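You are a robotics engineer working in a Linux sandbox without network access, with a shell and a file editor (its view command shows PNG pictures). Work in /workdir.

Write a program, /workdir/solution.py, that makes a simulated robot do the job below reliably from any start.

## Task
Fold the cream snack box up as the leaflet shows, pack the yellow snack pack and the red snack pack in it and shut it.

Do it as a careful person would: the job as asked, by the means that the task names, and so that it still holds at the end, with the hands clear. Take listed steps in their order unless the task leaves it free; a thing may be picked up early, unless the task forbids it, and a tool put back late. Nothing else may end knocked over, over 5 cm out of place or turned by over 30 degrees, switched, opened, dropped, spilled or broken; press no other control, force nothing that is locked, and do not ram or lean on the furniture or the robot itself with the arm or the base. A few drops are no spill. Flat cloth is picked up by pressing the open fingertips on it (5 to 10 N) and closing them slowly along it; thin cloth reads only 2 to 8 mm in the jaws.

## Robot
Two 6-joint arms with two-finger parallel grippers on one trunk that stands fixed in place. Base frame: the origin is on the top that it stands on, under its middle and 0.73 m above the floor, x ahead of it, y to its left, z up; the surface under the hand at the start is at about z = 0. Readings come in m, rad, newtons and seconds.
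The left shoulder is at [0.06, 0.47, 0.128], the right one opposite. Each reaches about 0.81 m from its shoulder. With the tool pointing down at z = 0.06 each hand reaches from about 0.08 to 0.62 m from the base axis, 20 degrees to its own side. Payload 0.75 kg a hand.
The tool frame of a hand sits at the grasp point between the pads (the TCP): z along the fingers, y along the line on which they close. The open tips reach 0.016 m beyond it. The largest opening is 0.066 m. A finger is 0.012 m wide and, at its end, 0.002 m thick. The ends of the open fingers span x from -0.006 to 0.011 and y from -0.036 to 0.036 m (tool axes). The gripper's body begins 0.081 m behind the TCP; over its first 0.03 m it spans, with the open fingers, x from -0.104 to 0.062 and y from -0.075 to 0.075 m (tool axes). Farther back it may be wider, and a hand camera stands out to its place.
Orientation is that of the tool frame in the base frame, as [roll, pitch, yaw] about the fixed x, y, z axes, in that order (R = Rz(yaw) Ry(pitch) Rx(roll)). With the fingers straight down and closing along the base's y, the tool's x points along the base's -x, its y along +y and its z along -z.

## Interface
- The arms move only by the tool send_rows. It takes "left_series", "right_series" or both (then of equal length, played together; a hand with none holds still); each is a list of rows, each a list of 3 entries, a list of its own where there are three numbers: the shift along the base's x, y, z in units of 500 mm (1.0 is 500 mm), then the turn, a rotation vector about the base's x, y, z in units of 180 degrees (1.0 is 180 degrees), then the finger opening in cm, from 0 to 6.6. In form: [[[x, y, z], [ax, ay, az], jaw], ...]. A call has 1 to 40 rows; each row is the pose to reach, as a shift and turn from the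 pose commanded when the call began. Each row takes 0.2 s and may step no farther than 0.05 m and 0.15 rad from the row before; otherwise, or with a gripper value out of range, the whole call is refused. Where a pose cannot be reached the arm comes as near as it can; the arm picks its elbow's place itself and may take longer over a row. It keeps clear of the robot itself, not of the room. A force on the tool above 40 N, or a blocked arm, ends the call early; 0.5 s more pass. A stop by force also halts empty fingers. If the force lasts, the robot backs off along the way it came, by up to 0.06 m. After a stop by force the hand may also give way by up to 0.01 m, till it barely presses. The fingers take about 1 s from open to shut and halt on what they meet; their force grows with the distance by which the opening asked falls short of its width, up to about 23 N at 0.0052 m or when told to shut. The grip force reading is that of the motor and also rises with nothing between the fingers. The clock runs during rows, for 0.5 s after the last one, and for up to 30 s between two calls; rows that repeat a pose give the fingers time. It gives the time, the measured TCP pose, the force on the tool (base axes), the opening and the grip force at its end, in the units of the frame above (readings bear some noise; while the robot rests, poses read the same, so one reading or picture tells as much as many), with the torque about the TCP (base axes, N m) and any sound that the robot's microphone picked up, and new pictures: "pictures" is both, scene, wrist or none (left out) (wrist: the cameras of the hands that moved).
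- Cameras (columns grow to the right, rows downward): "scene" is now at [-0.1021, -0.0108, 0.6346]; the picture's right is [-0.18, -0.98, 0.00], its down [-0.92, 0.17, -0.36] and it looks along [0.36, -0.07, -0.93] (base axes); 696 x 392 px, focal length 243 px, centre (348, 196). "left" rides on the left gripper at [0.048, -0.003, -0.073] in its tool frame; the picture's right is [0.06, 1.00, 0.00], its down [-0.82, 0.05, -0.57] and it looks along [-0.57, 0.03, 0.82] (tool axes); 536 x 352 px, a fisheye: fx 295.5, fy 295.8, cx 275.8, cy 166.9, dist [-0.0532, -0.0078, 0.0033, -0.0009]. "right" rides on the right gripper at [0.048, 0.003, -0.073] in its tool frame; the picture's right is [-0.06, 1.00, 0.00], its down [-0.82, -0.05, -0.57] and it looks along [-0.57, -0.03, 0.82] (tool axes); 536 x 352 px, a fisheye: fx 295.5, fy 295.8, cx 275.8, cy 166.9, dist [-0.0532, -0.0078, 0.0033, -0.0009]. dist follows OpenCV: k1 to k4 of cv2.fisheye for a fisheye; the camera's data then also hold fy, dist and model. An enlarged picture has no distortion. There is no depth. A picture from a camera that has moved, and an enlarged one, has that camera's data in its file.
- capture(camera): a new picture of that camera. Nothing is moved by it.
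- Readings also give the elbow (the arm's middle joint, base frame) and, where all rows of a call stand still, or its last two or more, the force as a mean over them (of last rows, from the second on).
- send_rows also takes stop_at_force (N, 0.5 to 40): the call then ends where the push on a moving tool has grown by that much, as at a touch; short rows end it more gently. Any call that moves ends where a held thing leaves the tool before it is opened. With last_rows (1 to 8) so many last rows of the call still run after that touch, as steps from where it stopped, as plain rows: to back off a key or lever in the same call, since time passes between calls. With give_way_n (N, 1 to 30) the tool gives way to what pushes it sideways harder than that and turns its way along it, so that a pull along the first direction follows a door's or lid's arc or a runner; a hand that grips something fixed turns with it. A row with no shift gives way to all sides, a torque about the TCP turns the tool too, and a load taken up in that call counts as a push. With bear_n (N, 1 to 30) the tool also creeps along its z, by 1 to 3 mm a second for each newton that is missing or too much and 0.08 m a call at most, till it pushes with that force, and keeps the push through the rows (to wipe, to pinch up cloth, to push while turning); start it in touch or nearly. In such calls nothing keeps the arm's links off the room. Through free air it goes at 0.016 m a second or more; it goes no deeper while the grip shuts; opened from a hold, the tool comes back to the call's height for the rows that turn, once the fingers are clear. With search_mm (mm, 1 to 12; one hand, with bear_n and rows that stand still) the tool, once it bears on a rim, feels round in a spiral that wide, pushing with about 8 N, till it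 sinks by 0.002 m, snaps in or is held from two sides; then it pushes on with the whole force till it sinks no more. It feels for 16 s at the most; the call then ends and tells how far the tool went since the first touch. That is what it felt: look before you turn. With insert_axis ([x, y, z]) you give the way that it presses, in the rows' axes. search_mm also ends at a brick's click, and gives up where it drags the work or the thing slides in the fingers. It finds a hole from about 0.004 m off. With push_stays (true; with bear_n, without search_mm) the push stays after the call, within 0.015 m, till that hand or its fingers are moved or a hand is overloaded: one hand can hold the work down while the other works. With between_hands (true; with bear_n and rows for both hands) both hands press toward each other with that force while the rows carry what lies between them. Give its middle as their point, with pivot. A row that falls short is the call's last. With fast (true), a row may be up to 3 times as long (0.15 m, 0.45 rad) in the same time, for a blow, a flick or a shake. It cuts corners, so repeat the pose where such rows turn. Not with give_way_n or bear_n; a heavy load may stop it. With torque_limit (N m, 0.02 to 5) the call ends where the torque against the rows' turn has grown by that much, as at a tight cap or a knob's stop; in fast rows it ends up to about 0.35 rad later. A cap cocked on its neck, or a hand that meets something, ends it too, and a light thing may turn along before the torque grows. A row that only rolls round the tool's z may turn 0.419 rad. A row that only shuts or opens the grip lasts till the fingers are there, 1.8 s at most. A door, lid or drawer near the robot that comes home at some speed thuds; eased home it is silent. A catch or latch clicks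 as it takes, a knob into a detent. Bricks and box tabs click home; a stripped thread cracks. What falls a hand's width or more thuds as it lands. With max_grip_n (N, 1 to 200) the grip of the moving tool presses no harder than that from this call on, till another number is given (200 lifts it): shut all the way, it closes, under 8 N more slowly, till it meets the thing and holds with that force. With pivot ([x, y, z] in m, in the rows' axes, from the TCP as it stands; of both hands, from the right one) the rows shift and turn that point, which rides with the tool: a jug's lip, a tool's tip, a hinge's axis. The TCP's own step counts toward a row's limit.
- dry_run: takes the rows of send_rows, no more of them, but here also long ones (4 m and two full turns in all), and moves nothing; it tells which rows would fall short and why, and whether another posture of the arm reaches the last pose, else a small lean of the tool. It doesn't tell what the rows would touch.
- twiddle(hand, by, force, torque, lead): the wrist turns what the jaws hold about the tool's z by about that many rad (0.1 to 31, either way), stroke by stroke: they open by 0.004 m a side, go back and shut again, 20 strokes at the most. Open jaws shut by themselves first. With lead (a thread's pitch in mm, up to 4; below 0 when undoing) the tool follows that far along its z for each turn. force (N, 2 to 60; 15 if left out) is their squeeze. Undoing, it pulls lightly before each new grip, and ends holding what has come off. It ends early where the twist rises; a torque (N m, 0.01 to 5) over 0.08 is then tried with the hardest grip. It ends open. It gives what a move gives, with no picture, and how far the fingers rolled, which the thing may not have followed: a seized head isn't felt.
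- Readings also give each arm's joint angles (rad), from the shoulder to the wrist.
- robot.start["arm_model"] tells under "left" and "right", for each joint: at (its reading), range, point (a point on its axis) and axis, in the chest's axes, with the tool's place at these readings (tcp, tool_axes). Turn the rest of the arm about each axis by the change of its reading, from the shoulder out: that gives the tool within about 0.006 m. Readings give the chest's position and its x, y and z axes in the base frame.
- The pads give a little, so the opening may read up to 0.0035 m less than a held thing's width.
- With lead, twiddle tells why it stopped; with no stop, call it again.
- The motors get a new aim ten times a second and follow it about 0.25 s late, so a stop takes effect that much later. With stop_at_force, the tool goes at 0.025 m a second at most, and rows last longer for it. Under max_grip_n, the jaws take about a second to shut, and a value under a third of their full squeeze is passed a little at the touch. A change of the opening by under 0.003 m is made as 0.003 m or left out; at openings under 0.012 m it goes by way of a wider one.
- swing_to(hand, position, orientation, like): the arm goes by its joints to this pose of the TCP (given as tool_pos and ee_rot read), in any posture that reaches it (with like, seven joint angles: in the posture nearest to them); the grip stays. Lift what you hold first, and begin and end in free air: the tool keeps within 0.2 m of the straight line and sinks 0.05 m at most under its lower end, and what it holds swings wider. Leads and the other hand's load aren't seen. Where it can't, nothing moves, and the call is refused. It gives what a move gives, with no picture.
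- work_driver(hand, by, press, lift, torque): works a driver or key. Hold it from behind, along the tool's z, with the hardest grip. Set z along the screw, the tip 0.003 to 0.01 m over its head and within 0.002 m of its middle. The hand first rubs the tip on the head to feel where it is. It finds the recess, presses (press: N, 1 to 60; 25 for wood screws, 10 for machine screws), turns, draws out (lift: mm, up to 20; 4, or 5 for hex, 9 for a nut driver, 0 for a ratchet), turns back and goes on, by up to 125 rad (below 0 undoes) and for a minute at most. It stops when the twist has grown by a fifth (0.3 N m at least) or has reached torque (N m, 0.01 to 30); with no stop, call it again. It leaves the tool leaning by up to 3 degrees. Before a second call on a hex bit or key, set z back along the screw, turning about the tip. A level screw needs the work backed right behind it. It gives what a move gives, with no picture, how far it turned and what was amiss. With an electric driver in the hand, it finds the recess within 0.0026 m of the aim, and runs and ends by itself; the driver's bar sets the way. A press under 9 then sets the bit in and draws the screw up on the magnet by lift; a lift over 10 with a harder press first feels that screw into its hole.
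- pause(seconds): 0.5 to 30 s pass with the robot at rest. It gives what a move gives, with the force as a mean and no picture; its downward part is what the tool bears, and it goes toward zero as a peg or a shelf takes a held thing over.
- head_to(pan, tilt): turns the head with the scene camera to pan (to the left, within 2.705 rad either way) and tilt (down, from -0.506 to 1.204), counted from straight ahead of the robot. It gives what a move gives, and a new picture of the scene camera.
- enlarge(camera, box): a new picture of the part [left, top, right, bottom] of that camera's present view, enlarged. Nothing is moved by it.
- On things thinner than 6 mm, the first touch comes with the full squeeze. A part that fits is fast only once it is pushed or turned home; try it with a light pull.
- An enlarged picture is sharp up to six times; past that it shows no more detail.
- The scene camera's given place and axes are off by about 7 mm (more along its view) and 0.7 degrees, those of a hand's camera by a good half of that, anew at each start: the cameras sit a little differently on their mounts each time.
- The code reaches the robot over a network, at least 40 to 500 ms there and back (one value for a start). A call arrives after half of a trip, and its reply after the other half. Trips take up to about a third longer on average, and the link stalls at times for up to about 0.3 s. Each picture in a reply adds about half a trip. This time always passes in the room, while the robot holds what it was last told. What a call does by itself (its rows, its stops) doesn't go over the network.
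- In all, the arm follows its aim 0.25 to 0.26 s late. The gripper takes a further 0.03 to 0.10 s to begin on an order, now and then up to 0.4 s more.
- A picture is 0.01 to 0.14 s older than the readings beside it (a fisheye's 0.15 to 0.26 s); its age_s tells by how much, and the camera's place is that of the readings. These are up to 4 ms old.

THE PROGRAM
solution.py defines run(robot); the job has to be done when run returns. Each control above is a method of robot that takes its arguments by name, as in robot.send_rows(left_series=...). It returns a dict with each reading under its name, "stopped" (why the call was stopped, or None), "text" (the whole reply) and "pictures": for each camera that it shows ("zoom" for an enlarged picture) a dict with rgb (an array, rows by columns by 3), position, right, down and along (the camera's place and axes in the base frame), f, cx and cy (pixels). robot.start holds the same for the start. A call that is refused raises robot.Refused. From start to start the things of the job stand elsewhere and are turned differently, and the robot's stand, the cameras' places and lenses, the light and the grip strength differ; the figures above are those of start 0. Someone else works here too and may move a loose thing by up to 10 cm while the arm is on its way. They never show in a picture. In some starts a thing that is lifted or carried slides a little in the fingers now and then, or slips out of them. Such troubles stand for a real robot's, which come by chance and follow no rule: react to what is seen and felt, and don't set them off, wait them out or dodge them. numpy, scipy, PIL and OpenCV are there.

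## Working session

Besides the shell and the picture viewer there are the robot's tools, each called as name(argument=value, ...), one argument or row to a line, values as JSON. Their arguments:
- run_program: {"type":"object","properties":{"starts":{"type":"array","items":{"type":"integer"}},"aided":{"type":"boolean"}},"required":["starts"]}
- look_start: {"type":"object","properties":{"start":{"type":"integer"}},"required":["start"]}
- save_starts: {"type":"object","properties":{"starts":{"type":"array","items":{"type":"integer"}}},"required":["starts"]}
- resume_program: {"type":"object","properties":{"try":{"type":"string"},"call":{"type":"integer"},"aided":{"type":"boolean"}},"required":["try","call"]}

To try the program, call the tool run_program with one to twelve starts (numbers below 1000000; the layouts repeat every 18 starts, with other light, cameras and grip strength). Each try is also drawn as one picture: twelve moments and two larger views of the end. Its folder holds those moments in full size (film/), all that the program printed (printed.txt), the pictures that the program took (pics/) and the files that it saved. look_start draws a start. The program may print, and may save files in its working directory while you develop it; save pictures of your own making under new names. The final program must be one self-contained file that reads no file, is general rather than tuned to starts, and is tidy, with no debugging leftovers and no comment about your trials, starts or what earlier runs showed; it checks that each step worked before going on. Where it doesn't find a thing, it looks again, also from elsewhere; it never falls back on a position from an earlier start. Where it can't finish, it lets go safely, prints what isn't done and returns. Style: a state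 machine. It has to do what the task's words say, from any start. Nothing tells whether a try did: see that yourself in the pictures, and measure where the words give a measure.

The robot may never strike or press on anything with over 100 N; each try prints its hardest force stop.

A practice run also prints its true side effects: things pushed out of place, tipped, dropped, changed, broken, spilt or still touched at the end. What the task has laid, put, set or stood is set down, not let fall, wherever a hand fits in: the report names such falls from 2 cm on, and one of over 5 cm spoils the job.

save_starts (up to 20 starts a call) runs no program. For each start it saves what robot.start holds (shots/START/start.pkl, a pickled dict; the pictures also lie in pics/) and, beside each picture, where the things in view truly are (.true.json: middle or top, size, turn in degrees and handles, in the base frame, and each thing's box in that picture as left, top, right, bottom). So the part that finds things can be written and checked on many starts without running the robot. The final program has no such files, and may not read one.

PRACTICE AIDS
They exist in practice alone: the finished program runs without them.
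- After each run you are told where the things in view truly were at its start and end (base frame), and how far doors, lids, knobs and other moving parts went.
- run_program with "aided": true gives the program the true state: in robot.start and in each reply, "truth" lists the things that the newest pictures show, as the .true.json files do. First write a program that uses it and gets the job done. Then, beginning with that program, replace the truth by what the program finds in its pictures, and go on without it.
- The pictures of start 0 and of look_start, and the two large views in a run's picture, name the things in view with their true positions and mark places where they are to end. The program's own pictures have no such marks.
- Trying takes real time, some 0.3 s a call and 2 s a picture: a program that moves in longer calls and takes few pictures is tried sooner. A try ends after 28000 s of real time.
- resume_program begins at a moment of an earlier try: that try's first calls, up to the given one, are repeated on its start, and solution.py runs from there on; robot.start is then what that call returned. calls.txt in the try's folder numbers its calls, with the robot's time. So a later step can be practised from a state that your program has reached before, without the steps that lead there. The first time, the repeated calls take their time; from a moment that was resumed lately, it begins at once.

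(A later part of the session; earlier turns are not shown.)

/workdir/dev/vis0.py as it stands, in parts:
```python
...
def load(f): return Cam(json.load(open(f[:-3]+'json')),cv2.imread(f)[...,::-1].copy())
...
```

View /workdir/pics/a.png

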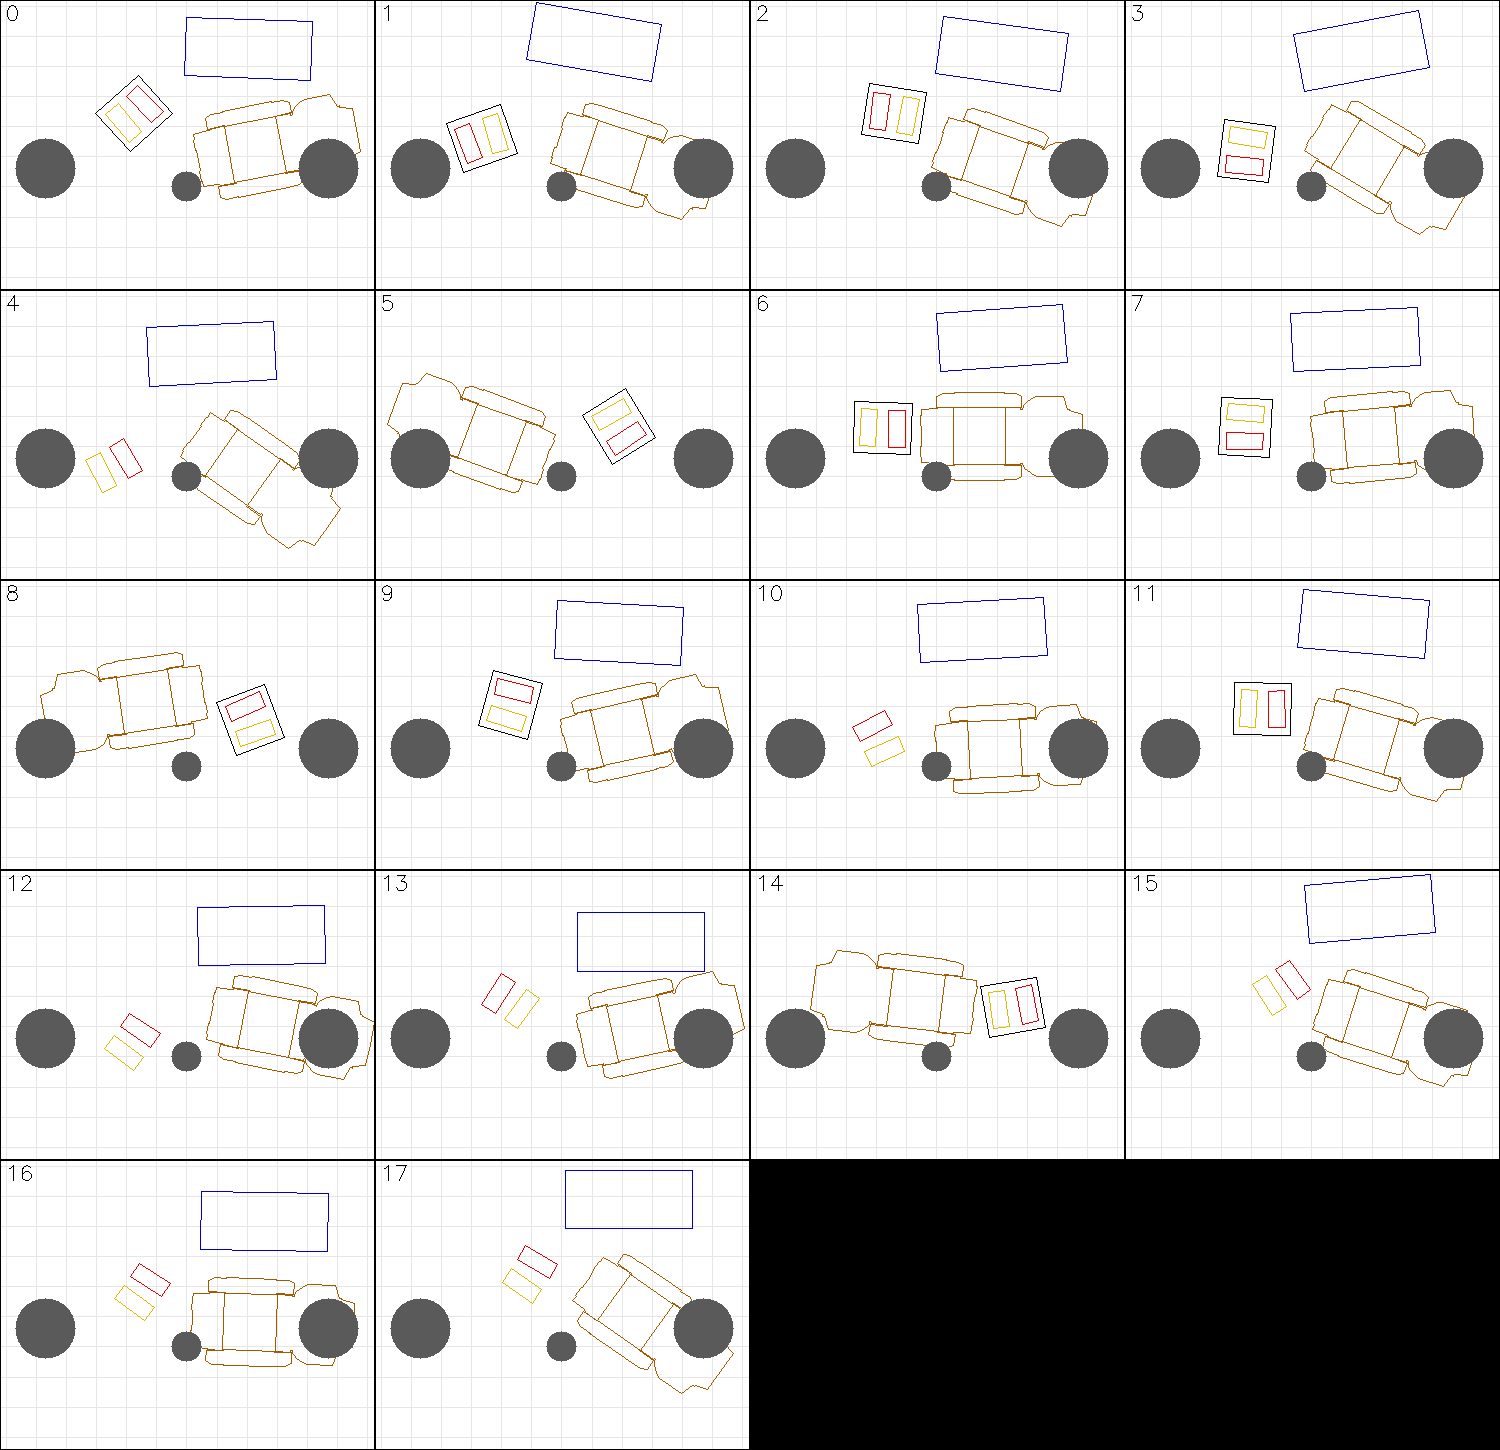

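```bash
cd /workdir; cat dev/lib0.py; cat dev/lib2.py
```

```text
import numpy as np, cv2, json, pickle, sys, time
from scipy.spatial.transform import Rotation as Rot, Slerp
np.set_printoptions(precision=4,suppress=True,linewidth=200)
LOG=open('log.txt','w')
REC=[]
def log(*a):
    print(*a,file=LOG,flush=True)
def unit(v):
    v=np.asarray(v,float);return v/np.linalg.norm(v)
def frame(z,y):
    z=unit(z);y=np.asarray(y,float);y=unit(y-z*(y@z));return np.column_stack([np.cross(y,z),y,z])
def proj(c,p):
    d=np.array(p)-c['position']
    return np.array([c['cx']+c['f']*d@c['right']/(d@c['along']),c['cy']+c['f']*d@c['down']/(d@c['along'])])
class Rig:
    def __init__(s,robot):
        s.robot=robot;s.r=robot.start;s.n=0
        s.cmd={h:[s.pos(h),s.rot(h),s.r[h+'_grip_width']] for h in('left','right')}
    def pos(s,h): return np.array(s.r[h+'_tool_pos'])
    def rot(s,h): return Rot.from_euler('xyz',s.r[h+'_ee_rot']).as_matrix()
    def take(s,r):
        s.n+=1
        if 'left_tool_pos' in r: s.r=r
        return r
    def show(s,h,tag=''):
        e=Rot.from_matrix(s.rot(h)@s.cmd[h][1].T).as_rotvec()
        log(s.n,tag,h,'t=%.1f'%s.r['clock'],'p',np.round(s.pos(h)*1000,1),'err',np.round((s.pos(h)-s.cmd[h][0])*1000,1),'rot',np.round(np.degrees(e),1),'F',s.r[h+'_ft_force'],'w',s.r[h+'_grip_width'],s.r['stopped'] or '')
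    def swing(s,h,p,R,**k):
        r=s.take(s.robot.swing_to(hand=h,position=list(map(float,p)),orientation=Rot.from_matrix(R).as_euler('xyz').tolist(),**k))
        s.cmd[h][0]=np.array(p,float);s.cmd[h][1]=R
        return r
    def rows(s,h,ways,step,turn):
        p,R,w=s.cmd[h];out=[]
        for q,Q,v in ways:
            q=p if q is None else np.array(q,float);Q=R if Q is None else Q;v=w if v is None else v
            rv=Rot.from_matrix(Q@R.T).as_rotvec()
            n=max(1,int(np.ceil(max(np.linalg.norm(q-p)/step,np.linalg.norm(rv)/turn)-1e-6)))
            for i in range(1,n+1):
                out.append((p+(q-p)*i/n,Rot.from_rotvec(rv*i/n).as_matrix()@R,w+(v-w)*i/n))
            p,R,w=q,Q,v
        return out
    def path(s,ways,step=.03,turn=.12,**k):
        rows={h:s.rows(h,w,step,turn) for h,w in ways.items()}
        n=max(map(len,rows.values()))
        for h in rows: rows[h]+=[rows[h][-1]]*(n-len(rows[h]))
        for a in range(0,n,40):
            args={}
            for h in rows:
                p0,R0,_=s.cmd[h]
                args[h+'_series']=[[((p-p0)/.5).tolist(),(Rot.from_matrix(R@R0.T).as_rotvec()/np.pi).tolist(),float(np.clip(w*100,0,6.6))] for p,R,w in rows[h][a:a+40]]
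            r=s.take(s.robot.send_rows(**args,**k))
            for h in rows: s.cmd[h]=list(rows[h][a:a+40][-1])
            if r['stopped'] or 'out of reach' in r['text']:
                log('!!',r['stopped'],[l for l in r['text'].split('\n') if 'out of reach' in l])
                for h in rows: s.cmd[h][:2]=s.pos(h),s.rot(h)
                break
            for h in rows: REC.append((h,s.cmd[h][0],s.cmd[h][1],{k:v for k,v in r.items() if k.startswith(h)}))
            pickle.dump(REC,open('rec.pkl','wb'))
        return r
    def go(s,h,p=None,R=None,w=None,**k):
        return s.path({h:[(p,R,w)]},**k)
    def jways(s,h,p0,R0,p,R):
        a,b=ik(h,p0,R0),ik(h,p,R);n=int(np.abs(a-b).max()/.1)+1
        return [fk(h,a+(b-a)*(i+1)/n)+(None,) for i in range(n)]
    def zoom(s,p,half=58,name=None):
        u=proj(s.cam,p)
        u=np.clip(u,[half,half*.563],[696-half,392-half*.563])
        r=s.take(s.robot.enlarge(camera='scene',box=[int(v) for v in (u[0]-half,u[1]-half*.563,u[0]+half,u[1]+half*.563)]))
        return r
    def head(s,pan,tilt):
        r=s.take(s.robot.head_to(pan=pan,tilt=tilt));s.cam=r['pictures']['scene'];return r
    def settle(s,h,p,R,n=2,**k):
        for i in range(n):
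            s.go(h,s.cmd[h][0]+(p-s.pos(h)),R@s.rot(h).T@s.cmd[h][1],**k)
    def wz(s,h,p,half=60):
        c=s.take(s.robot.capture(camera=h))['pictures'][h]
        u=fproj(c,p)
        u=np.clip(u,[half,half*.66],[536-half,352-half*.66])
        return s.take(s.robot.enlarge(camera=h,box=[int(v) for v in (u[0]-half,u[1]-half*.66,u[0]+half,u[1]+half*.66)]))
def fproj(c,p):
    d=np.array(p)-c['position'];x,y,z=d@c['right'],d@c['down'],d@c['along']
    r=np.hypot(x,y);t=np.arctan2(r,z);k=c['dist'];td=t*(1+k[0]*t**2+k[1]*t**4+k[2]*t**6+k[3]*t**8)
    return np.array([c['cx']+c['f']*td*x/r,c['cy']+c['fy']*td*y/r])
def angles(r):
    t=r.get('truth') or []
    o={x['name'][16:]:x['now'] for x in t if 'now' in x and abs(x['now'])>.4}
    b=[(x['centre'],x['yaw'],x['tilt']) for x in t if x['name']=='cream snack box']
    return o,b
def rot(axis,deg): return Rot.from_rotvec(unit(axis)*np.radians(deg)).as_matrix()
SH={'left':np.array([.06,.47,.128]),'right':np.array([.06,-.47,.128])}
SG={'left':np.array([-1,1,1,-1,1,-1]),'right':np.array([1,1,1,1,1,1])}
def Rz(a): return np.array([[np.cos(a),-np.sin(a),0],[np.sin(a),np.cos(a),0],[0,0,1]])
def Ry(a): return np.array([[np.cos(a),0,np.sin(a)],[0,1,0],[-np.sin(a),0,np.cos(a)]])
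def fk(h,q):
    q=np.array(q)*SG[h]
    A=Rz(q[0])@Ry(q[1]);e=SH[h]+A@[.05955,0,.3];B=A@Ry(q[2]);w=e+B@[0,0,.3]
    R=B@Rz(q[3])@Ry(q[4])@Rz(q[5]);return w+R@[0,0,.2],R
def ik(h,p,R):
    w=p-R[:,2]*.2-SH[h];a=np.arctan2(w[1],w[0]);r=np.hypot(w[0],w[1]);d=np.linalg.norm(w)
    L=np.hypot(.05955,.3);off=np.arctan2(.05955,.3)
    c=(d*d-L*L-.09)/(2*L*.3)
    if abs(c)>1: return None
    e=np.arccos(c);s=np.arctan2(r,w[2])-np.arctan2(.3*np.sin(e),L+.3*np.cos(e))-off;e+=off
    M=(Rz(a)@Ry(s+e)).T@R
    return np.array([a,s,e,np.arctan2(M[1,2],M[0,2]),np.arccos(np.clip(M[2,2],-1,1)),np.arctan2(M[2,1],-M[2,0])])*SG[h]
def joints(r,h): return np.array(r[h+'_joint angles'])[[0,1,3,4,5,6]]
OFF={'left':np.radians([.62,.48,.05,-3.68,.9,.85]),'right':np.radians([-.7,-.12,.18,1.72,-3.01,-1.4])}
BASE={'left':np.array([-.2,-5.6,-2.3])/1000,'right':np.array([-10.6,.8,.5])/1000}
FR=np.radians([.25,.47,.36,.22,.3,.35]);KJ=np.array([110,265,227,75,120,30.])
Z=np.array([0,0,1.]);MM=.001
def jac(h,q):
    p,R=fk(h,q);p=p+R[:,2]*.016;J=np.zeros((6,6))
    for i in range(6):
        d=np.zeros(6);d[i]=1e-5;p2,R2=fk(h,q+d);J[:3,i]=(p2+R2[:,2]*.016-p)/1e-5;M=(R2@R.T)/1e-5;J[3:,i]=M[2,1],M[0,2],M[1,0]
    return J
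class Arm:
    def __init__(s,g,h):
        s.g=g;s.h=h;s.off=OFF[h];s.base=BASE[h];s.w=g.r[h+'_grip_width'];s.resync()
    def read(s):
        r=s.g.r;return np.array(r[s.h+'_tool_pos']),Rot.from_euler('xyz',r[s.h+'_ee_rot']).as_matrix()
    def q(s): return ik(s.h,*s.read())
    def true(s,q):
        p,R=fk(s.h,q+s.off);return p+R[:,2]*.016+s.base,R
    def tip(s): return s.true(s.q())
    def tq(s,p,R):
        q=ik(s.h,p-R[:,2]*.016-s.base,R);assert q is not None,(s.h,p);return q-s.off
    def width(s): return s.g.r[s.h+'_grip_width']
    def force(s): return np.array(s.g.r[s.h+'_ft_force'])
    def resync(s):
        s.sent=s.read();s.p,s.R=s.tip();s.W=np.zeros(6);s.bias=np.zeros(6);s.way=np.zeros(6)
    def plan(s,ways,step,turn):
        out=[];q0=s.tq(s.p,s.R)
        for way in ways:
            p,R,w,W=[a if b is None else b for a,b in zip((s.p,s.R,s.w,s.W),tuple(way)+(None,)*3)]
            p=np.array(p,float);W=np.r_[W,0,0,0][:6];rv=Rot.from_matrix(R@s.R.T).as_rotvec()
            n=max(1,int(np.ceil(max(np.linalg.norm(p-s.p)/step,np.linalg.norm(rv)/turn,np.linalg.norm(W-s.W)/10)-1e-6)))
            for t in np.arange(1,n+1)/n:
                q=s.tq(s.p+(p-s.p)*t,Rot.from_rotvec(rv*t).as_matrix()@s.R)
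                s.way=np.clip(s.way+(q-q0)/np.radians(.1),-1,1);q0=q
                out.append(fk(s.h,q+s.bias+FR*s.way+jac(s.h,q).T@(s.W+(W-s.W)*t)/KJ)+(s.w+(w-s.w)*t if w>0 else 0,))
            s.p,s.R,s.w,s.W=p,R,w,W
        return out
    def move(s,ways,**k): return s.g.move({s:ways},**k)
    def to(s,p=None,R=None,w=None,W=None,**k): return s.move([(p,R,w,W)],**k)
    def by(s,d,**k): return s.to(s.p+d,**k)
    def jto(s,p,R,w=None):
        a,b=s.tq(s.p,s.R),s.tq(p,R);n=int(np.abs(a-b).max()/.07)+1
        r=s.move([s.true(a+(b-a)*(i+1)/n)+(w,np.zeros(6)) for i in range(n)],step=.04,turn=.13)
        if not r['stopped']: s.bias+=(b-s.q())*(np.abs(a-b)>.02)
        return r
    def fine(s,n=3,tol=.0008):
        for i in range(n):
            e=s.tq(s.p,s.R)-s.q()
            if np.linalg.norm(s.tip()[0]-s.p)<tol and np.abs(e).max()<.008: break
            m=np.abs(e)>np.radians(.06)
            s.bias+=e*m*.8;s.way=np.where(m,np.sign(e),s.way);s.to()
    def tell(s,tag=''):
        p,R=s.tip();e=Rot.from_matrix(R@s.R.T).as_rotvec();r=s.g.r
        log(s.g.n,tag,s.h[0],'tip',np.round(p*1000,1),'e',np.round((p-s.p)*1000,1),np.round(np.degrees(e),1),'F',r[s.h+'_ft_force'],'w %.1f'%(s.width()*1000),'G',r[s.h+'_gripper_force'])
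class G:
    def __init__(s,robot):
        s.robot=robot;s.r=robot.start;s.n=0;s.left=Arm(s,'left');s.right=Arm(s,'right');s.ang={}
    def take(s,r):
        s.n+=1
        if 'left_tool_pos' in r: s.r=r
        return r
    def move(s,ways,step=.02,turn=.1,**k):
        rows={a:a.plan(w,step,turn) for a,w in ways.items()};n=max(map(len,rows.values()))
        for a in rows: rows[a]+=[rows[a][-1]]*(n-len(rows[a]))
        out={a:[] for a in rows};last={a:a.sent for a in rows}
        for i in range(n):
            d={a:(rows[a][i][0]-last[a][0],Rot.from_matrix(rows[a][i][1]@last[a][1].T).as_rotvec()) for a in rows}
            m=int(max(max(np.linalg.norm(x)/.048,np.linalg.norm(y)/.145) for x,y in d.values()))+1
            for a in rows:
                out[a]+=[(last[a][0]+d[a][0]*j/m,Rot.from_rotvec(d[a][1]*j/m).as_matrix()@last[a][1],rows[a][i][2]) for j in range(1,m+1)];last[a]=rows[a][i]
        for i in range(0,max(map(len,out.values())),40):
            args={a.h+'_series':[[((p-a.sent[0])/.5).tolist(),(Rot.from_matrix(R@a.sent[1].T).as_rotvec()/np.pi).tolist(),float(np.clip(w*100,0,6.6))] for p,R,w in o[i:i+40]] for a,o in out.items()}
            r=s.take(s.robot.send_rows(**args,**k))
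            for a,o in out.items(): a.sent=o[i:i+40][-1][:2]
            if r['stopped'] or 'out of reach' in r['text']:
                log('!!',r['stopped'],[l for l in r['text'].split('\n') if 'out of reach' in l])
                for a in out: a.resync()
                break
        if 'click' in r['text'] or 'heard' in r['text']: log('SOUND',[l for l in r['text'].split('\n') if 'click' in l or 'heard' in l])
        return r
    def head(s,pan,tilt):
        r=s.take(s.robot.head_to(pan=pan,tilt=tilt));s.cam=r['pictures']['scene'];return r
    def wait(s,t): return s.take(s.robot.pause(seconds=t))
    def see(s,cam='scene',box=None):
        r=s.take(s.robot.enlarge(camera=cam,box=box) if box else s.robot.capture(camera=cam))
        for x in r['truth']:
            if x['name']=='cream snack box': s.bc=np.array(x['centre'])*[1,1,0];s.bR=Rz(np.radians(x['yaw']))
            if 'now' in x: s.ang[x['name'][16:]]=x['now']
        log('      ',*angles(r));return r
    def B(s,x,y,z=0): return s.bc+s.bR@np.array([x,y,z])/1000
def wrench(F,arm): return np.r_[F,np.cross(arm,F)]
class Hinge:
    """n: outward direction of the flat flap; H: point on the crease (on the table)"""
    def __init__(s,a,H,n):
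        s.H=H;s.n=n;s.ax=np.cross(n,Z)
        s.R0=max((frame(-Z,y) for y in (n,-n)),key=lambda R:R[:,0]@(SH[a.h]-H))
    def R(s,t): return rot(s.ax,t)@s.R0
    def u(s,t): return rot(s.ax,t)@s.n
    def P(s,x,z=0): return s.H+s.n*x+Z*z
    def inner(s,I,t,w,cw,F):
        d=s.u(t)*(w+.0005)/2;return I+d,s.R(t),cw,wrench(-Z*F,-d)
    def outer(s,O,t,w,cw,F):
        d=-s.u(t)*(w-.0015)/2;return O+d,s.R(t),cw,wrench(-Z*F,-d)
def lever(g,a,k,t0,t1,F,grip,L,see,dt=3):
    """roll about the inner tip with the jaws squeezing"""
    p,R=a.tip();w=a.width();I=p-k.u(t0)*(w+.0005)/2;I[2]=.0027
    E=lambda al:k.P(0,.0015)+k.u(al)*L
    for tt in np.array_split(np.arange(t0+dt,t1+.1,dt),max(1,int((t1-t0)/11))):
        r=a.move([k.inner(I,t,w,0,F) for t in tt],max_grip_n=grip)
        dw=w-a.width();w=a.width();a.tell('roll %d'%tt[-1]);see()
        if r['stopped'] or dw>.012: return False
    return True
def release(a,k,t):
    w=a.width();p=a.tip()[0];w2=min(.066,w+.02)
    a.to(p+k.u(t)*(w2-w)/2,w=w2,W=np.zeros(3));a.by(-a.R[:,2]*.03+Z*.02,w=.066)
```

```bash
cd /workdir; cat dev/e13.py; cat dev/e14.py; cat last.sh lg.sh sheet.py; ls dev runs shots/6 shots/6/pics
```

```text
def run(robot):
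    g=G(robot);a=g.right;b=g.left
    g.head(0,1.2);g.see()
    b.jto(np.array([.235,.08,.12]),frame([0,-1,-.9],[1,0,0]));b.by([0,-.02,-.06])
    see=lambda:g.see('left',[166,94,386,246])
    name='left side';L=.051
    for i in range(7):
        al=g.ang[name];k=Hinge(a,g.B(-94,20),g.bR@[-1,0,0]);log('--',al)
        if al<50:
            w=min(.066,L*np.cos(np.radians(al))+.019)
            ex=L*np.cos(np.radians(al))+.0015*np.sin(np.radians(al))
            p,R,_,_=k.outer(k.P(ex+.004,.005),-6 if al<20 else 0,w,w,0)
            a.jto(p+Z*.06,R,w);a.to(p+Z*(al>=20)*.003);a.fine(2)
            if al<20:
                a.move([k.outer(k.P(ex+.004,-.0003),-6,w,w,6),k.outer(k.P(ex-.01,-.0003),-6,w,w,6)],step=.004);a.tell('push')
                O=a.tip()[0]+k.u(-6)*(w-.0015)/2;I=(O-k.n*(w+.002))*[1,1,0]+Z*.0027;t0=-2.6
            else: I=k.P(ex+.004-w,.0027);t0=0
            a.move([k.inner(I,t0,w,w,26)],turn=.02);a.tell('land')
            a.to(w=0,max_grip_n=13);a.tell('shut');see()
            ok=lever(g,a,k,t0,46,26,13,L,see)
            release(a,k,46);see()
        else:
            w=.045;I=k.P(-.006,.0027)
            p,R,_,_=k.inner(I+Z*.005,0,w,w,0)
            a.jto(p+Z*.06,R,w);a.to(p);a.fine(2)
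            a.move([k.inner(I,0,w,w,15)]);a.tell('land');see()
            a.move([k.inner(I,0,v,v,15) for v in np.arange(w,.008,-.004)],max_grip_n=200);a.to(w=0);a.tell('shut');see()
            t1=min(50,al-60+15)+5
            ok=lever(g,a,k,0,t1,15,200,L,see)
            release(a,k,t1);see()
    g.wait(30);see()
def run(robot):
    g=G(robot);a=g.right;b=g.left
    g.head(0,1.2);g.see()
    name='left side';L=.051
    RL=frame([-.25,-1,-1.0],[1,0,0]);pl=g.B(0,-60,5)
    b.by([0,0,.1]);b.jto(pl+Z*.06,RL,0);b.to(pl+Z*.006);b.fine(2);b.to(pl,W=-Z*17);b.tell('hold')
    g.see();k=Hinge(a,g.B(-94,70),g.bR@[-1,0,0])
    def pose(al):
        t=np.clip(al-75,-38,0)
        if al<90: O=k.P(0,.0015)+k.u(al)*L+k.u(al-90)*.0015+k.R(t)[:,2]*.014
        else: O=k.P(0,.0015)+k.u(al)*(L-.014)+k.u(al-90)*.0015
        return k.outer(O,t,.066,.066,0)
    p,R,_,_=pose(25);a.jto(p+k.n*.01+Z*.06,R,.066);a.to(p+k.n*.01);a.fine(2);a0=25
    for a1,hold in ((75,0),(75,0),(75,30),(95,0),(95,30),(110,0),(128,0),(128,0),(128,30),(128,60)):
        a.move([pose(x) for x in np.linspace(a0,a1,int((a1-a0)/6))]);a.tell(a1);g.see()
        for i in range(hold//30): g.wait(30);a.tell('held')
        a0=20
        a.move([pose(x) for x in np.linspace(a1,a0,int((a1-a0)/6))]);g.see()
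    for i in range(3): g.wait(30);g.see()
#!/bin/bash
# usage: last.sh cols scale [glob]
cd /workdir; R=$(ls -d runs/* | sort -V | tail -1); cut -c1-${W:-220} $R/log.txt | tail -${N:-60}; rm -f pics/a.png; python3 sheet.py pics/a.png ${1:-4} ${2:-.6} $(ls $R/pics/${3:-*zoom.png} | tail -${M:-24})
#!/bin/bash
# compact log of newest run: joins truth lines to the previous line
cd /workdir; R=${R:-$(ls -d runs/* | sort -V | tail -1)}; python3 - $R/log.txt <<'PY' | cut -c1-${W:-200} | tail -${N:-70}
import sys,re
o=[]
for l in open(sys.argv[1]):
    t=re.sub(r'\s+',' ',l).replace('[ ','[').replace(' ]',']').replace("'",'').replace(', ',',').replace('0.002]',']').strip()
    if l.startswith('      ') and o and '{' not in o[-1]: o[-1]+=' '+t
    else: o.append(t)
print('\n'.join(o))
PY
import sys
from PIL import Image
out,cols=sys.argv[1],int(sys.argv[2])
sc=float(sys.argv[3])
ims=[Image.open(f).convert('RGB') for f in sys.argv[4:]]
ims=[i.resize((int(i.width*sc),int(i.height*sc)),Image.LANCZOS) for i in ims]
import os
if os.environ.get('ROT'): ims=[i.rotate(int(os.environ['ROT']),expand=True) for i in ims]
w=max(i.width for i in ims);h=max(i.height for i in ims)
W=Image.new('RGB',(w*cols,h*((len(ims)+cols-1)//cols)))
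for j,i in enumerate(ims): W.paste(i,((j%cols)*w,(j//cols)*h))
W.save(out)
dev:
e1.py
e10.py
e11.py
e12.py
e13.py
e14.py
e2.py
e3.py
e4.py
e5.py
e6.py
e7.py
e8.py
e9.py
fit24.pkl
fit6.pkl
kin.py
lay.py
lib0.py
lib1.py
lib2.py
log.txt
t1.py
t2.py
t3.py
t4.py
t5.py
t6.py
t7.py
t8.py
vis0.py

runs:
002_start12
003_start12
004_start14
005_start6
006_start6
007_start6
008_start6
009_start6
010_start24
010_start6
011_start24
011_start6
012_start6
013_start6
014_start6
015_start6
016_start6
017_start6
018_start6
019_start6
020_start6
021_start6
022_start6
023_start6
024_start6
025_start6
026_start6

shots/6:
pics
start.pkl

shots/6/pics:
000_left.json
000_left.png
000_left.true.json
000_right.json
000_right.png
000_right.true.json
000_scene.json
000_scene.png
000_scene.true.json
```

View /workdir/start0/pics/000_scene.png

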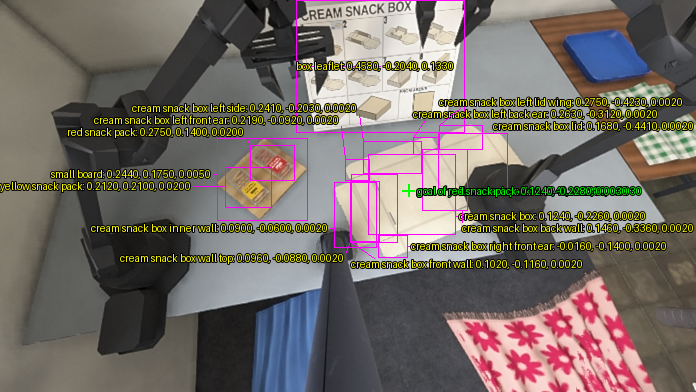

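```bash
cd /workdir; cat shots/6/pics/000_scene.true.json | python3 -c "
import json,sys
for x in json.load(sys.stdin): print(x)
"; cat dev/vis0.py; cat dev/lay.py; ls pics
```

```text
time_s
things
import numpy as np, cv2, json, pickle, glob
from scipy.spatial.transform import Rotation as Rot
np.set_printoptions(precision=4,suppress=True,linewidth=200)
# half outline (x>0), mm
OUT=[(0,-191.8),(33.5,-191.8),(35.5,-194.8),(68.5,-194.8),(70.5,-191.8),(88.2,-191.8),(91.1,-144.4),(91.1,-137.2),(95.4,-137.2),(95.4,-91.6),(94,-86.6),(94,-83.3),(97,-83.3),(97,-141.8),(133,-141.8),(143,-123),(143,-83.3),(145,-83.3),(145,83.3),(143,83.3),(143,121),(133,141.5),(97,141.5),(97,83.3),(94,83.3),(94,137.6),(89.5,137.6),(89.5,144),(98,145.5),(106,150.5),(115,159.5),(124,173),(132.4,191),(132.4,278),(89.5,294),(89.5,300.8),(84.5,300.8),(73,343.3),(0,343.3)]
SLOT=[(33.5,-81.5),(33.5,-76.8),(70.1,-76.8),(70.1,-81.5),(33.5,-81.5)]
def samples(step=4):
    P=[];T=[];I=[]
    for sg in (1,-1):
        k=0
        for poly in (OUT,SLOT):
            for a,b in zip(poly[:-1],poly[1:]):
                a=np.array(a,float);b=np.array(b,float);L=np.linalg.norm(b-a);k+=1
                if L<4: continue
                n=max(1,int(L/step));t=(b-a)/L
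                for s in (np.arange(n)+.5)/n:
                    p=a+(b-a)*s;P.append([p[0]*sg,p[1],3]);T.append([t[1]*sg,-t[0],0]);I.append(k-1)
    return np.array(P)/1000,np.array(T),np.array(I)
class Cam:
    def __init__(s,d,rgb=None):
        s.p=np.array(d['position'],float);R=np.array([d['right'],d['down'],d['along']],float).T
        u,_,v=np.linalg.svd(R);s.R=u@v
        s.f=d['f'];s.fy=d.get('fy',d['f']);s.c=np.array([d['cx'],d['cy']]);s.k=d.get('dist') if d.get('model')=='fisheye' else None
        s.rgb=d['rgb'] if rgb is None else rgb
    def proj(s,P,p=None,R=None):
        d=(P-(s.p if p is None else p))@(s.R if R is None else R)
        if s.k is None: return d[...,:2]/np.maximum(d[...,2:],1e-3)*[s.f,s.fy]+s.c-.5
        r=np.hypot(d[...,0],d[...,1])+1e-12;t=np.minimum(np.arctan2(r,d[...,2]),1.5);k=s.k;t2=t*t
        td=t*(1+t2*(k[0]+t2*(k[1]+t2*(k[2]+t2*k[3]))))
        return d[...,:2]*(td/r)[...,None]*[s.f,s.fy]+s.c-.5
def load(f): return Cam(json.load(open(f[:-3]+'json')),cv2.imread(f)[...,::-1].copy())
def feature(rgb):
    a=rgb.astype('f');return cv2.GaussianBlur(a[...,0]*1.0-a[...,2]*.75,(0,0),.6), cv2.GaussianBlur(a.mean(2),(0,0),.6)
def edges(c,F,P,N,rng,mask=None):
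    u=c.proj(P);T=np.cross([0,0,1],N);t=c.proj(P+T*1e-3)-u;n=np.stack([t[:,1],-t[:,0]],1);n/=np.linalg.norm(n,axis=1)[:,None]+1e-9
    n*=np.sign(((c.proj(P+N*1e-3)-u)*n).sum(1))[:,None]
    s=np.arange(-rng-2,rng+2.01,.5);q=(u[:,None]+n[:,None]*s[None,:,None]).astype('f')
    v=cv2.remap(F[0],q[...,0],q[...,1],cv2.INTER_LINEAR,borderValue=np.nan)
    g=(v[:,:-2]-v[:,2:]);lev=np.maximum(v[:,:-2],15)
    g=np.nan_to_num(g)[:,2:-2];s=s[3:-3]
    if mask is not None:
        g=g*(cv2.remap(mask,q[:,3:-3,0],q[:,3:-3,1],cv2.INTER_NEAREST)>0)
    j=np.argmax(g*(1-.5*np.abs(s)/rng),1);i=np.arange(len(j));jj=np.clip(j,1,len(s)-2)
    for _ in range(2): jj=np.clip(jj+np.argmax(np.stack([g[i,jj-1],g[i,jj],g[i,jj+1]]),0)-1,1,len(s)-2)
    a,b,d=g[i,jj-1],g[i,jj],g[i,jj+1]
    off=s[jj]+.5*np.clip(.5*(a-d)/(a-2*b+d-1e-9),-1,1)
    ok=(b>5)&(b>=a)&(b>=d)&(a>0)&(d>0)
    return u+n*off[:,None],n,ok
def fit(cams,P,N,rngs=(25,15,8,4,3,2),masks=None):
    Fs=[feature(c.rgb) for c in cams]
    for rng in rngs:
        obs=[edges(c,F,P,N,rng,None if masks is None else masks[i]) for i,(c,F) in enumerate(zip(cams,Fs))]
        def res(x):
            Q=Rot.from_rotvec(x[3:]).as_matrix()
            return np.concatenate([((c.proj(P[ok],c.p+x[:3],Q@c.R)-u[ok])*n[ok]).sum(1) for c,(u,n,ok) in zip(cams,obs)])
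        x=np.zeros(6);r0=res(x);J=np.stack([(res(x+e*1e-5)-r0)/1e-5 for e in np.eye(6)],1)
        for sc in np.geomspace(rng*.7,max(.4,rng*.1),6):
            r=r0+J@x;w=1/(1+(r/sc)**2)**2
            H=J.T@(J*w[:,None])/sc**2+np.diag([1/.02**2]*3+[1/.1**2]*3);x=-np.linalg.solve(H,J.T@(w*r0)/sc**2)
        for c in cams: c.p=c.p+x[:3];c.R=Rot.from_rotvec(x[3:]).as_matrix()@c.R
    r=r0+J@x
    return obs,r,np.linalg.inv(H)
def place(P,N,c0,yaw):
    R=Rot.from_euler('z',yaw,degrees=True).as_matrix();return P@R.T+[c0[0],c0[1],0],N@R.T
import json,numpy as np,cv2,re,os
os.chdir('/workdir/dev');exec(open('lib0.py').read());exec(open('vis0.py').read())
S=520
def px(p): p=np.array(p)[...,:2];return np.stack([(0.62-p[...,1])*S*.58,(0.62-p[...,0])*S*.58],-1).astype(np.int32)
def rect(c,s,yaw): return np.array([[1,1],[1,-1],[-1,-1],[-1,1]])*np.array(s[:2])/2@Rz(np.radians(yaw))[:2,:2].T+c[:2]
T=[]
for n in range(18):
    th={}
    for c in('scene','left','right'):
        for t in json.load(open(f'/workdir/shots/{n}/pics/000_{c}.true.json'))['things']: th[t['name']]=t
    im=np.full((290,375,3),255,np.uint8);b=th['cream snack box']
    for v in np.arange(-.6,.7,.1):
        cv2.line(im,px([v,-1]).tolist(),px([v,1]).tolist(),(230,230,230));cv2.line(im,px([-1,v]).tolist(),px([1,v]).tolist(),(230,230,230))
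    O=np.array(OUT)[:,:2];O=O/(1000 if O.max()>2 else 1)
    if O[:,0].min()>-.05: O=np.r_[O,O[::-1]*[-1,1]]
    cv2.polylines(im,[px(O@Rz(np.radians(b['yaw']))[:2,:2].T+b['centre'][:2])],True,(0,90,160));cv2.polylines(im,[px(rect(b['centre'],b['size'],b['yaw']))],True,(0,90,160))
    for k,col in(('small board',(0,0,0)),('yellow snack pack',(0,190,220)),('red snack pack',(0,0,220)),('box leaflet',(200,0,0))):
        if k in th: t=th[k];cv2.polylines(im,[px(rect(t['centre'],t['size'],t['yaw']))],True,col)
    for c,r in(((0,0),.05),((.06,.47),.1),((.06,-.47),.1)): cv2.circle(im,px(c).tolist(),int(r*S*.58),(90,90,90),-1)
    cv2.putText(im,str(n),(5,20),0,.7,(0,0,0));cv2.rectangle(im,(0,0),(374,289),(0,0,0));T.append(im)
    print(n,b['centre'][:2],b['yaw'],*[(th[k]['centre'][:2],th[k]['yaw']) for k in('small board','box leaflet') if k in th])
T+=[T[0]*0]*2
cv2.imwrite('/workdir/pics/a.png',np.vstack([np.hstack(T[i:i+4]) for i in range(0,20,4)]))
a.png
leaf.png
sheet0.png
sheet1.png
sheet2.png
```

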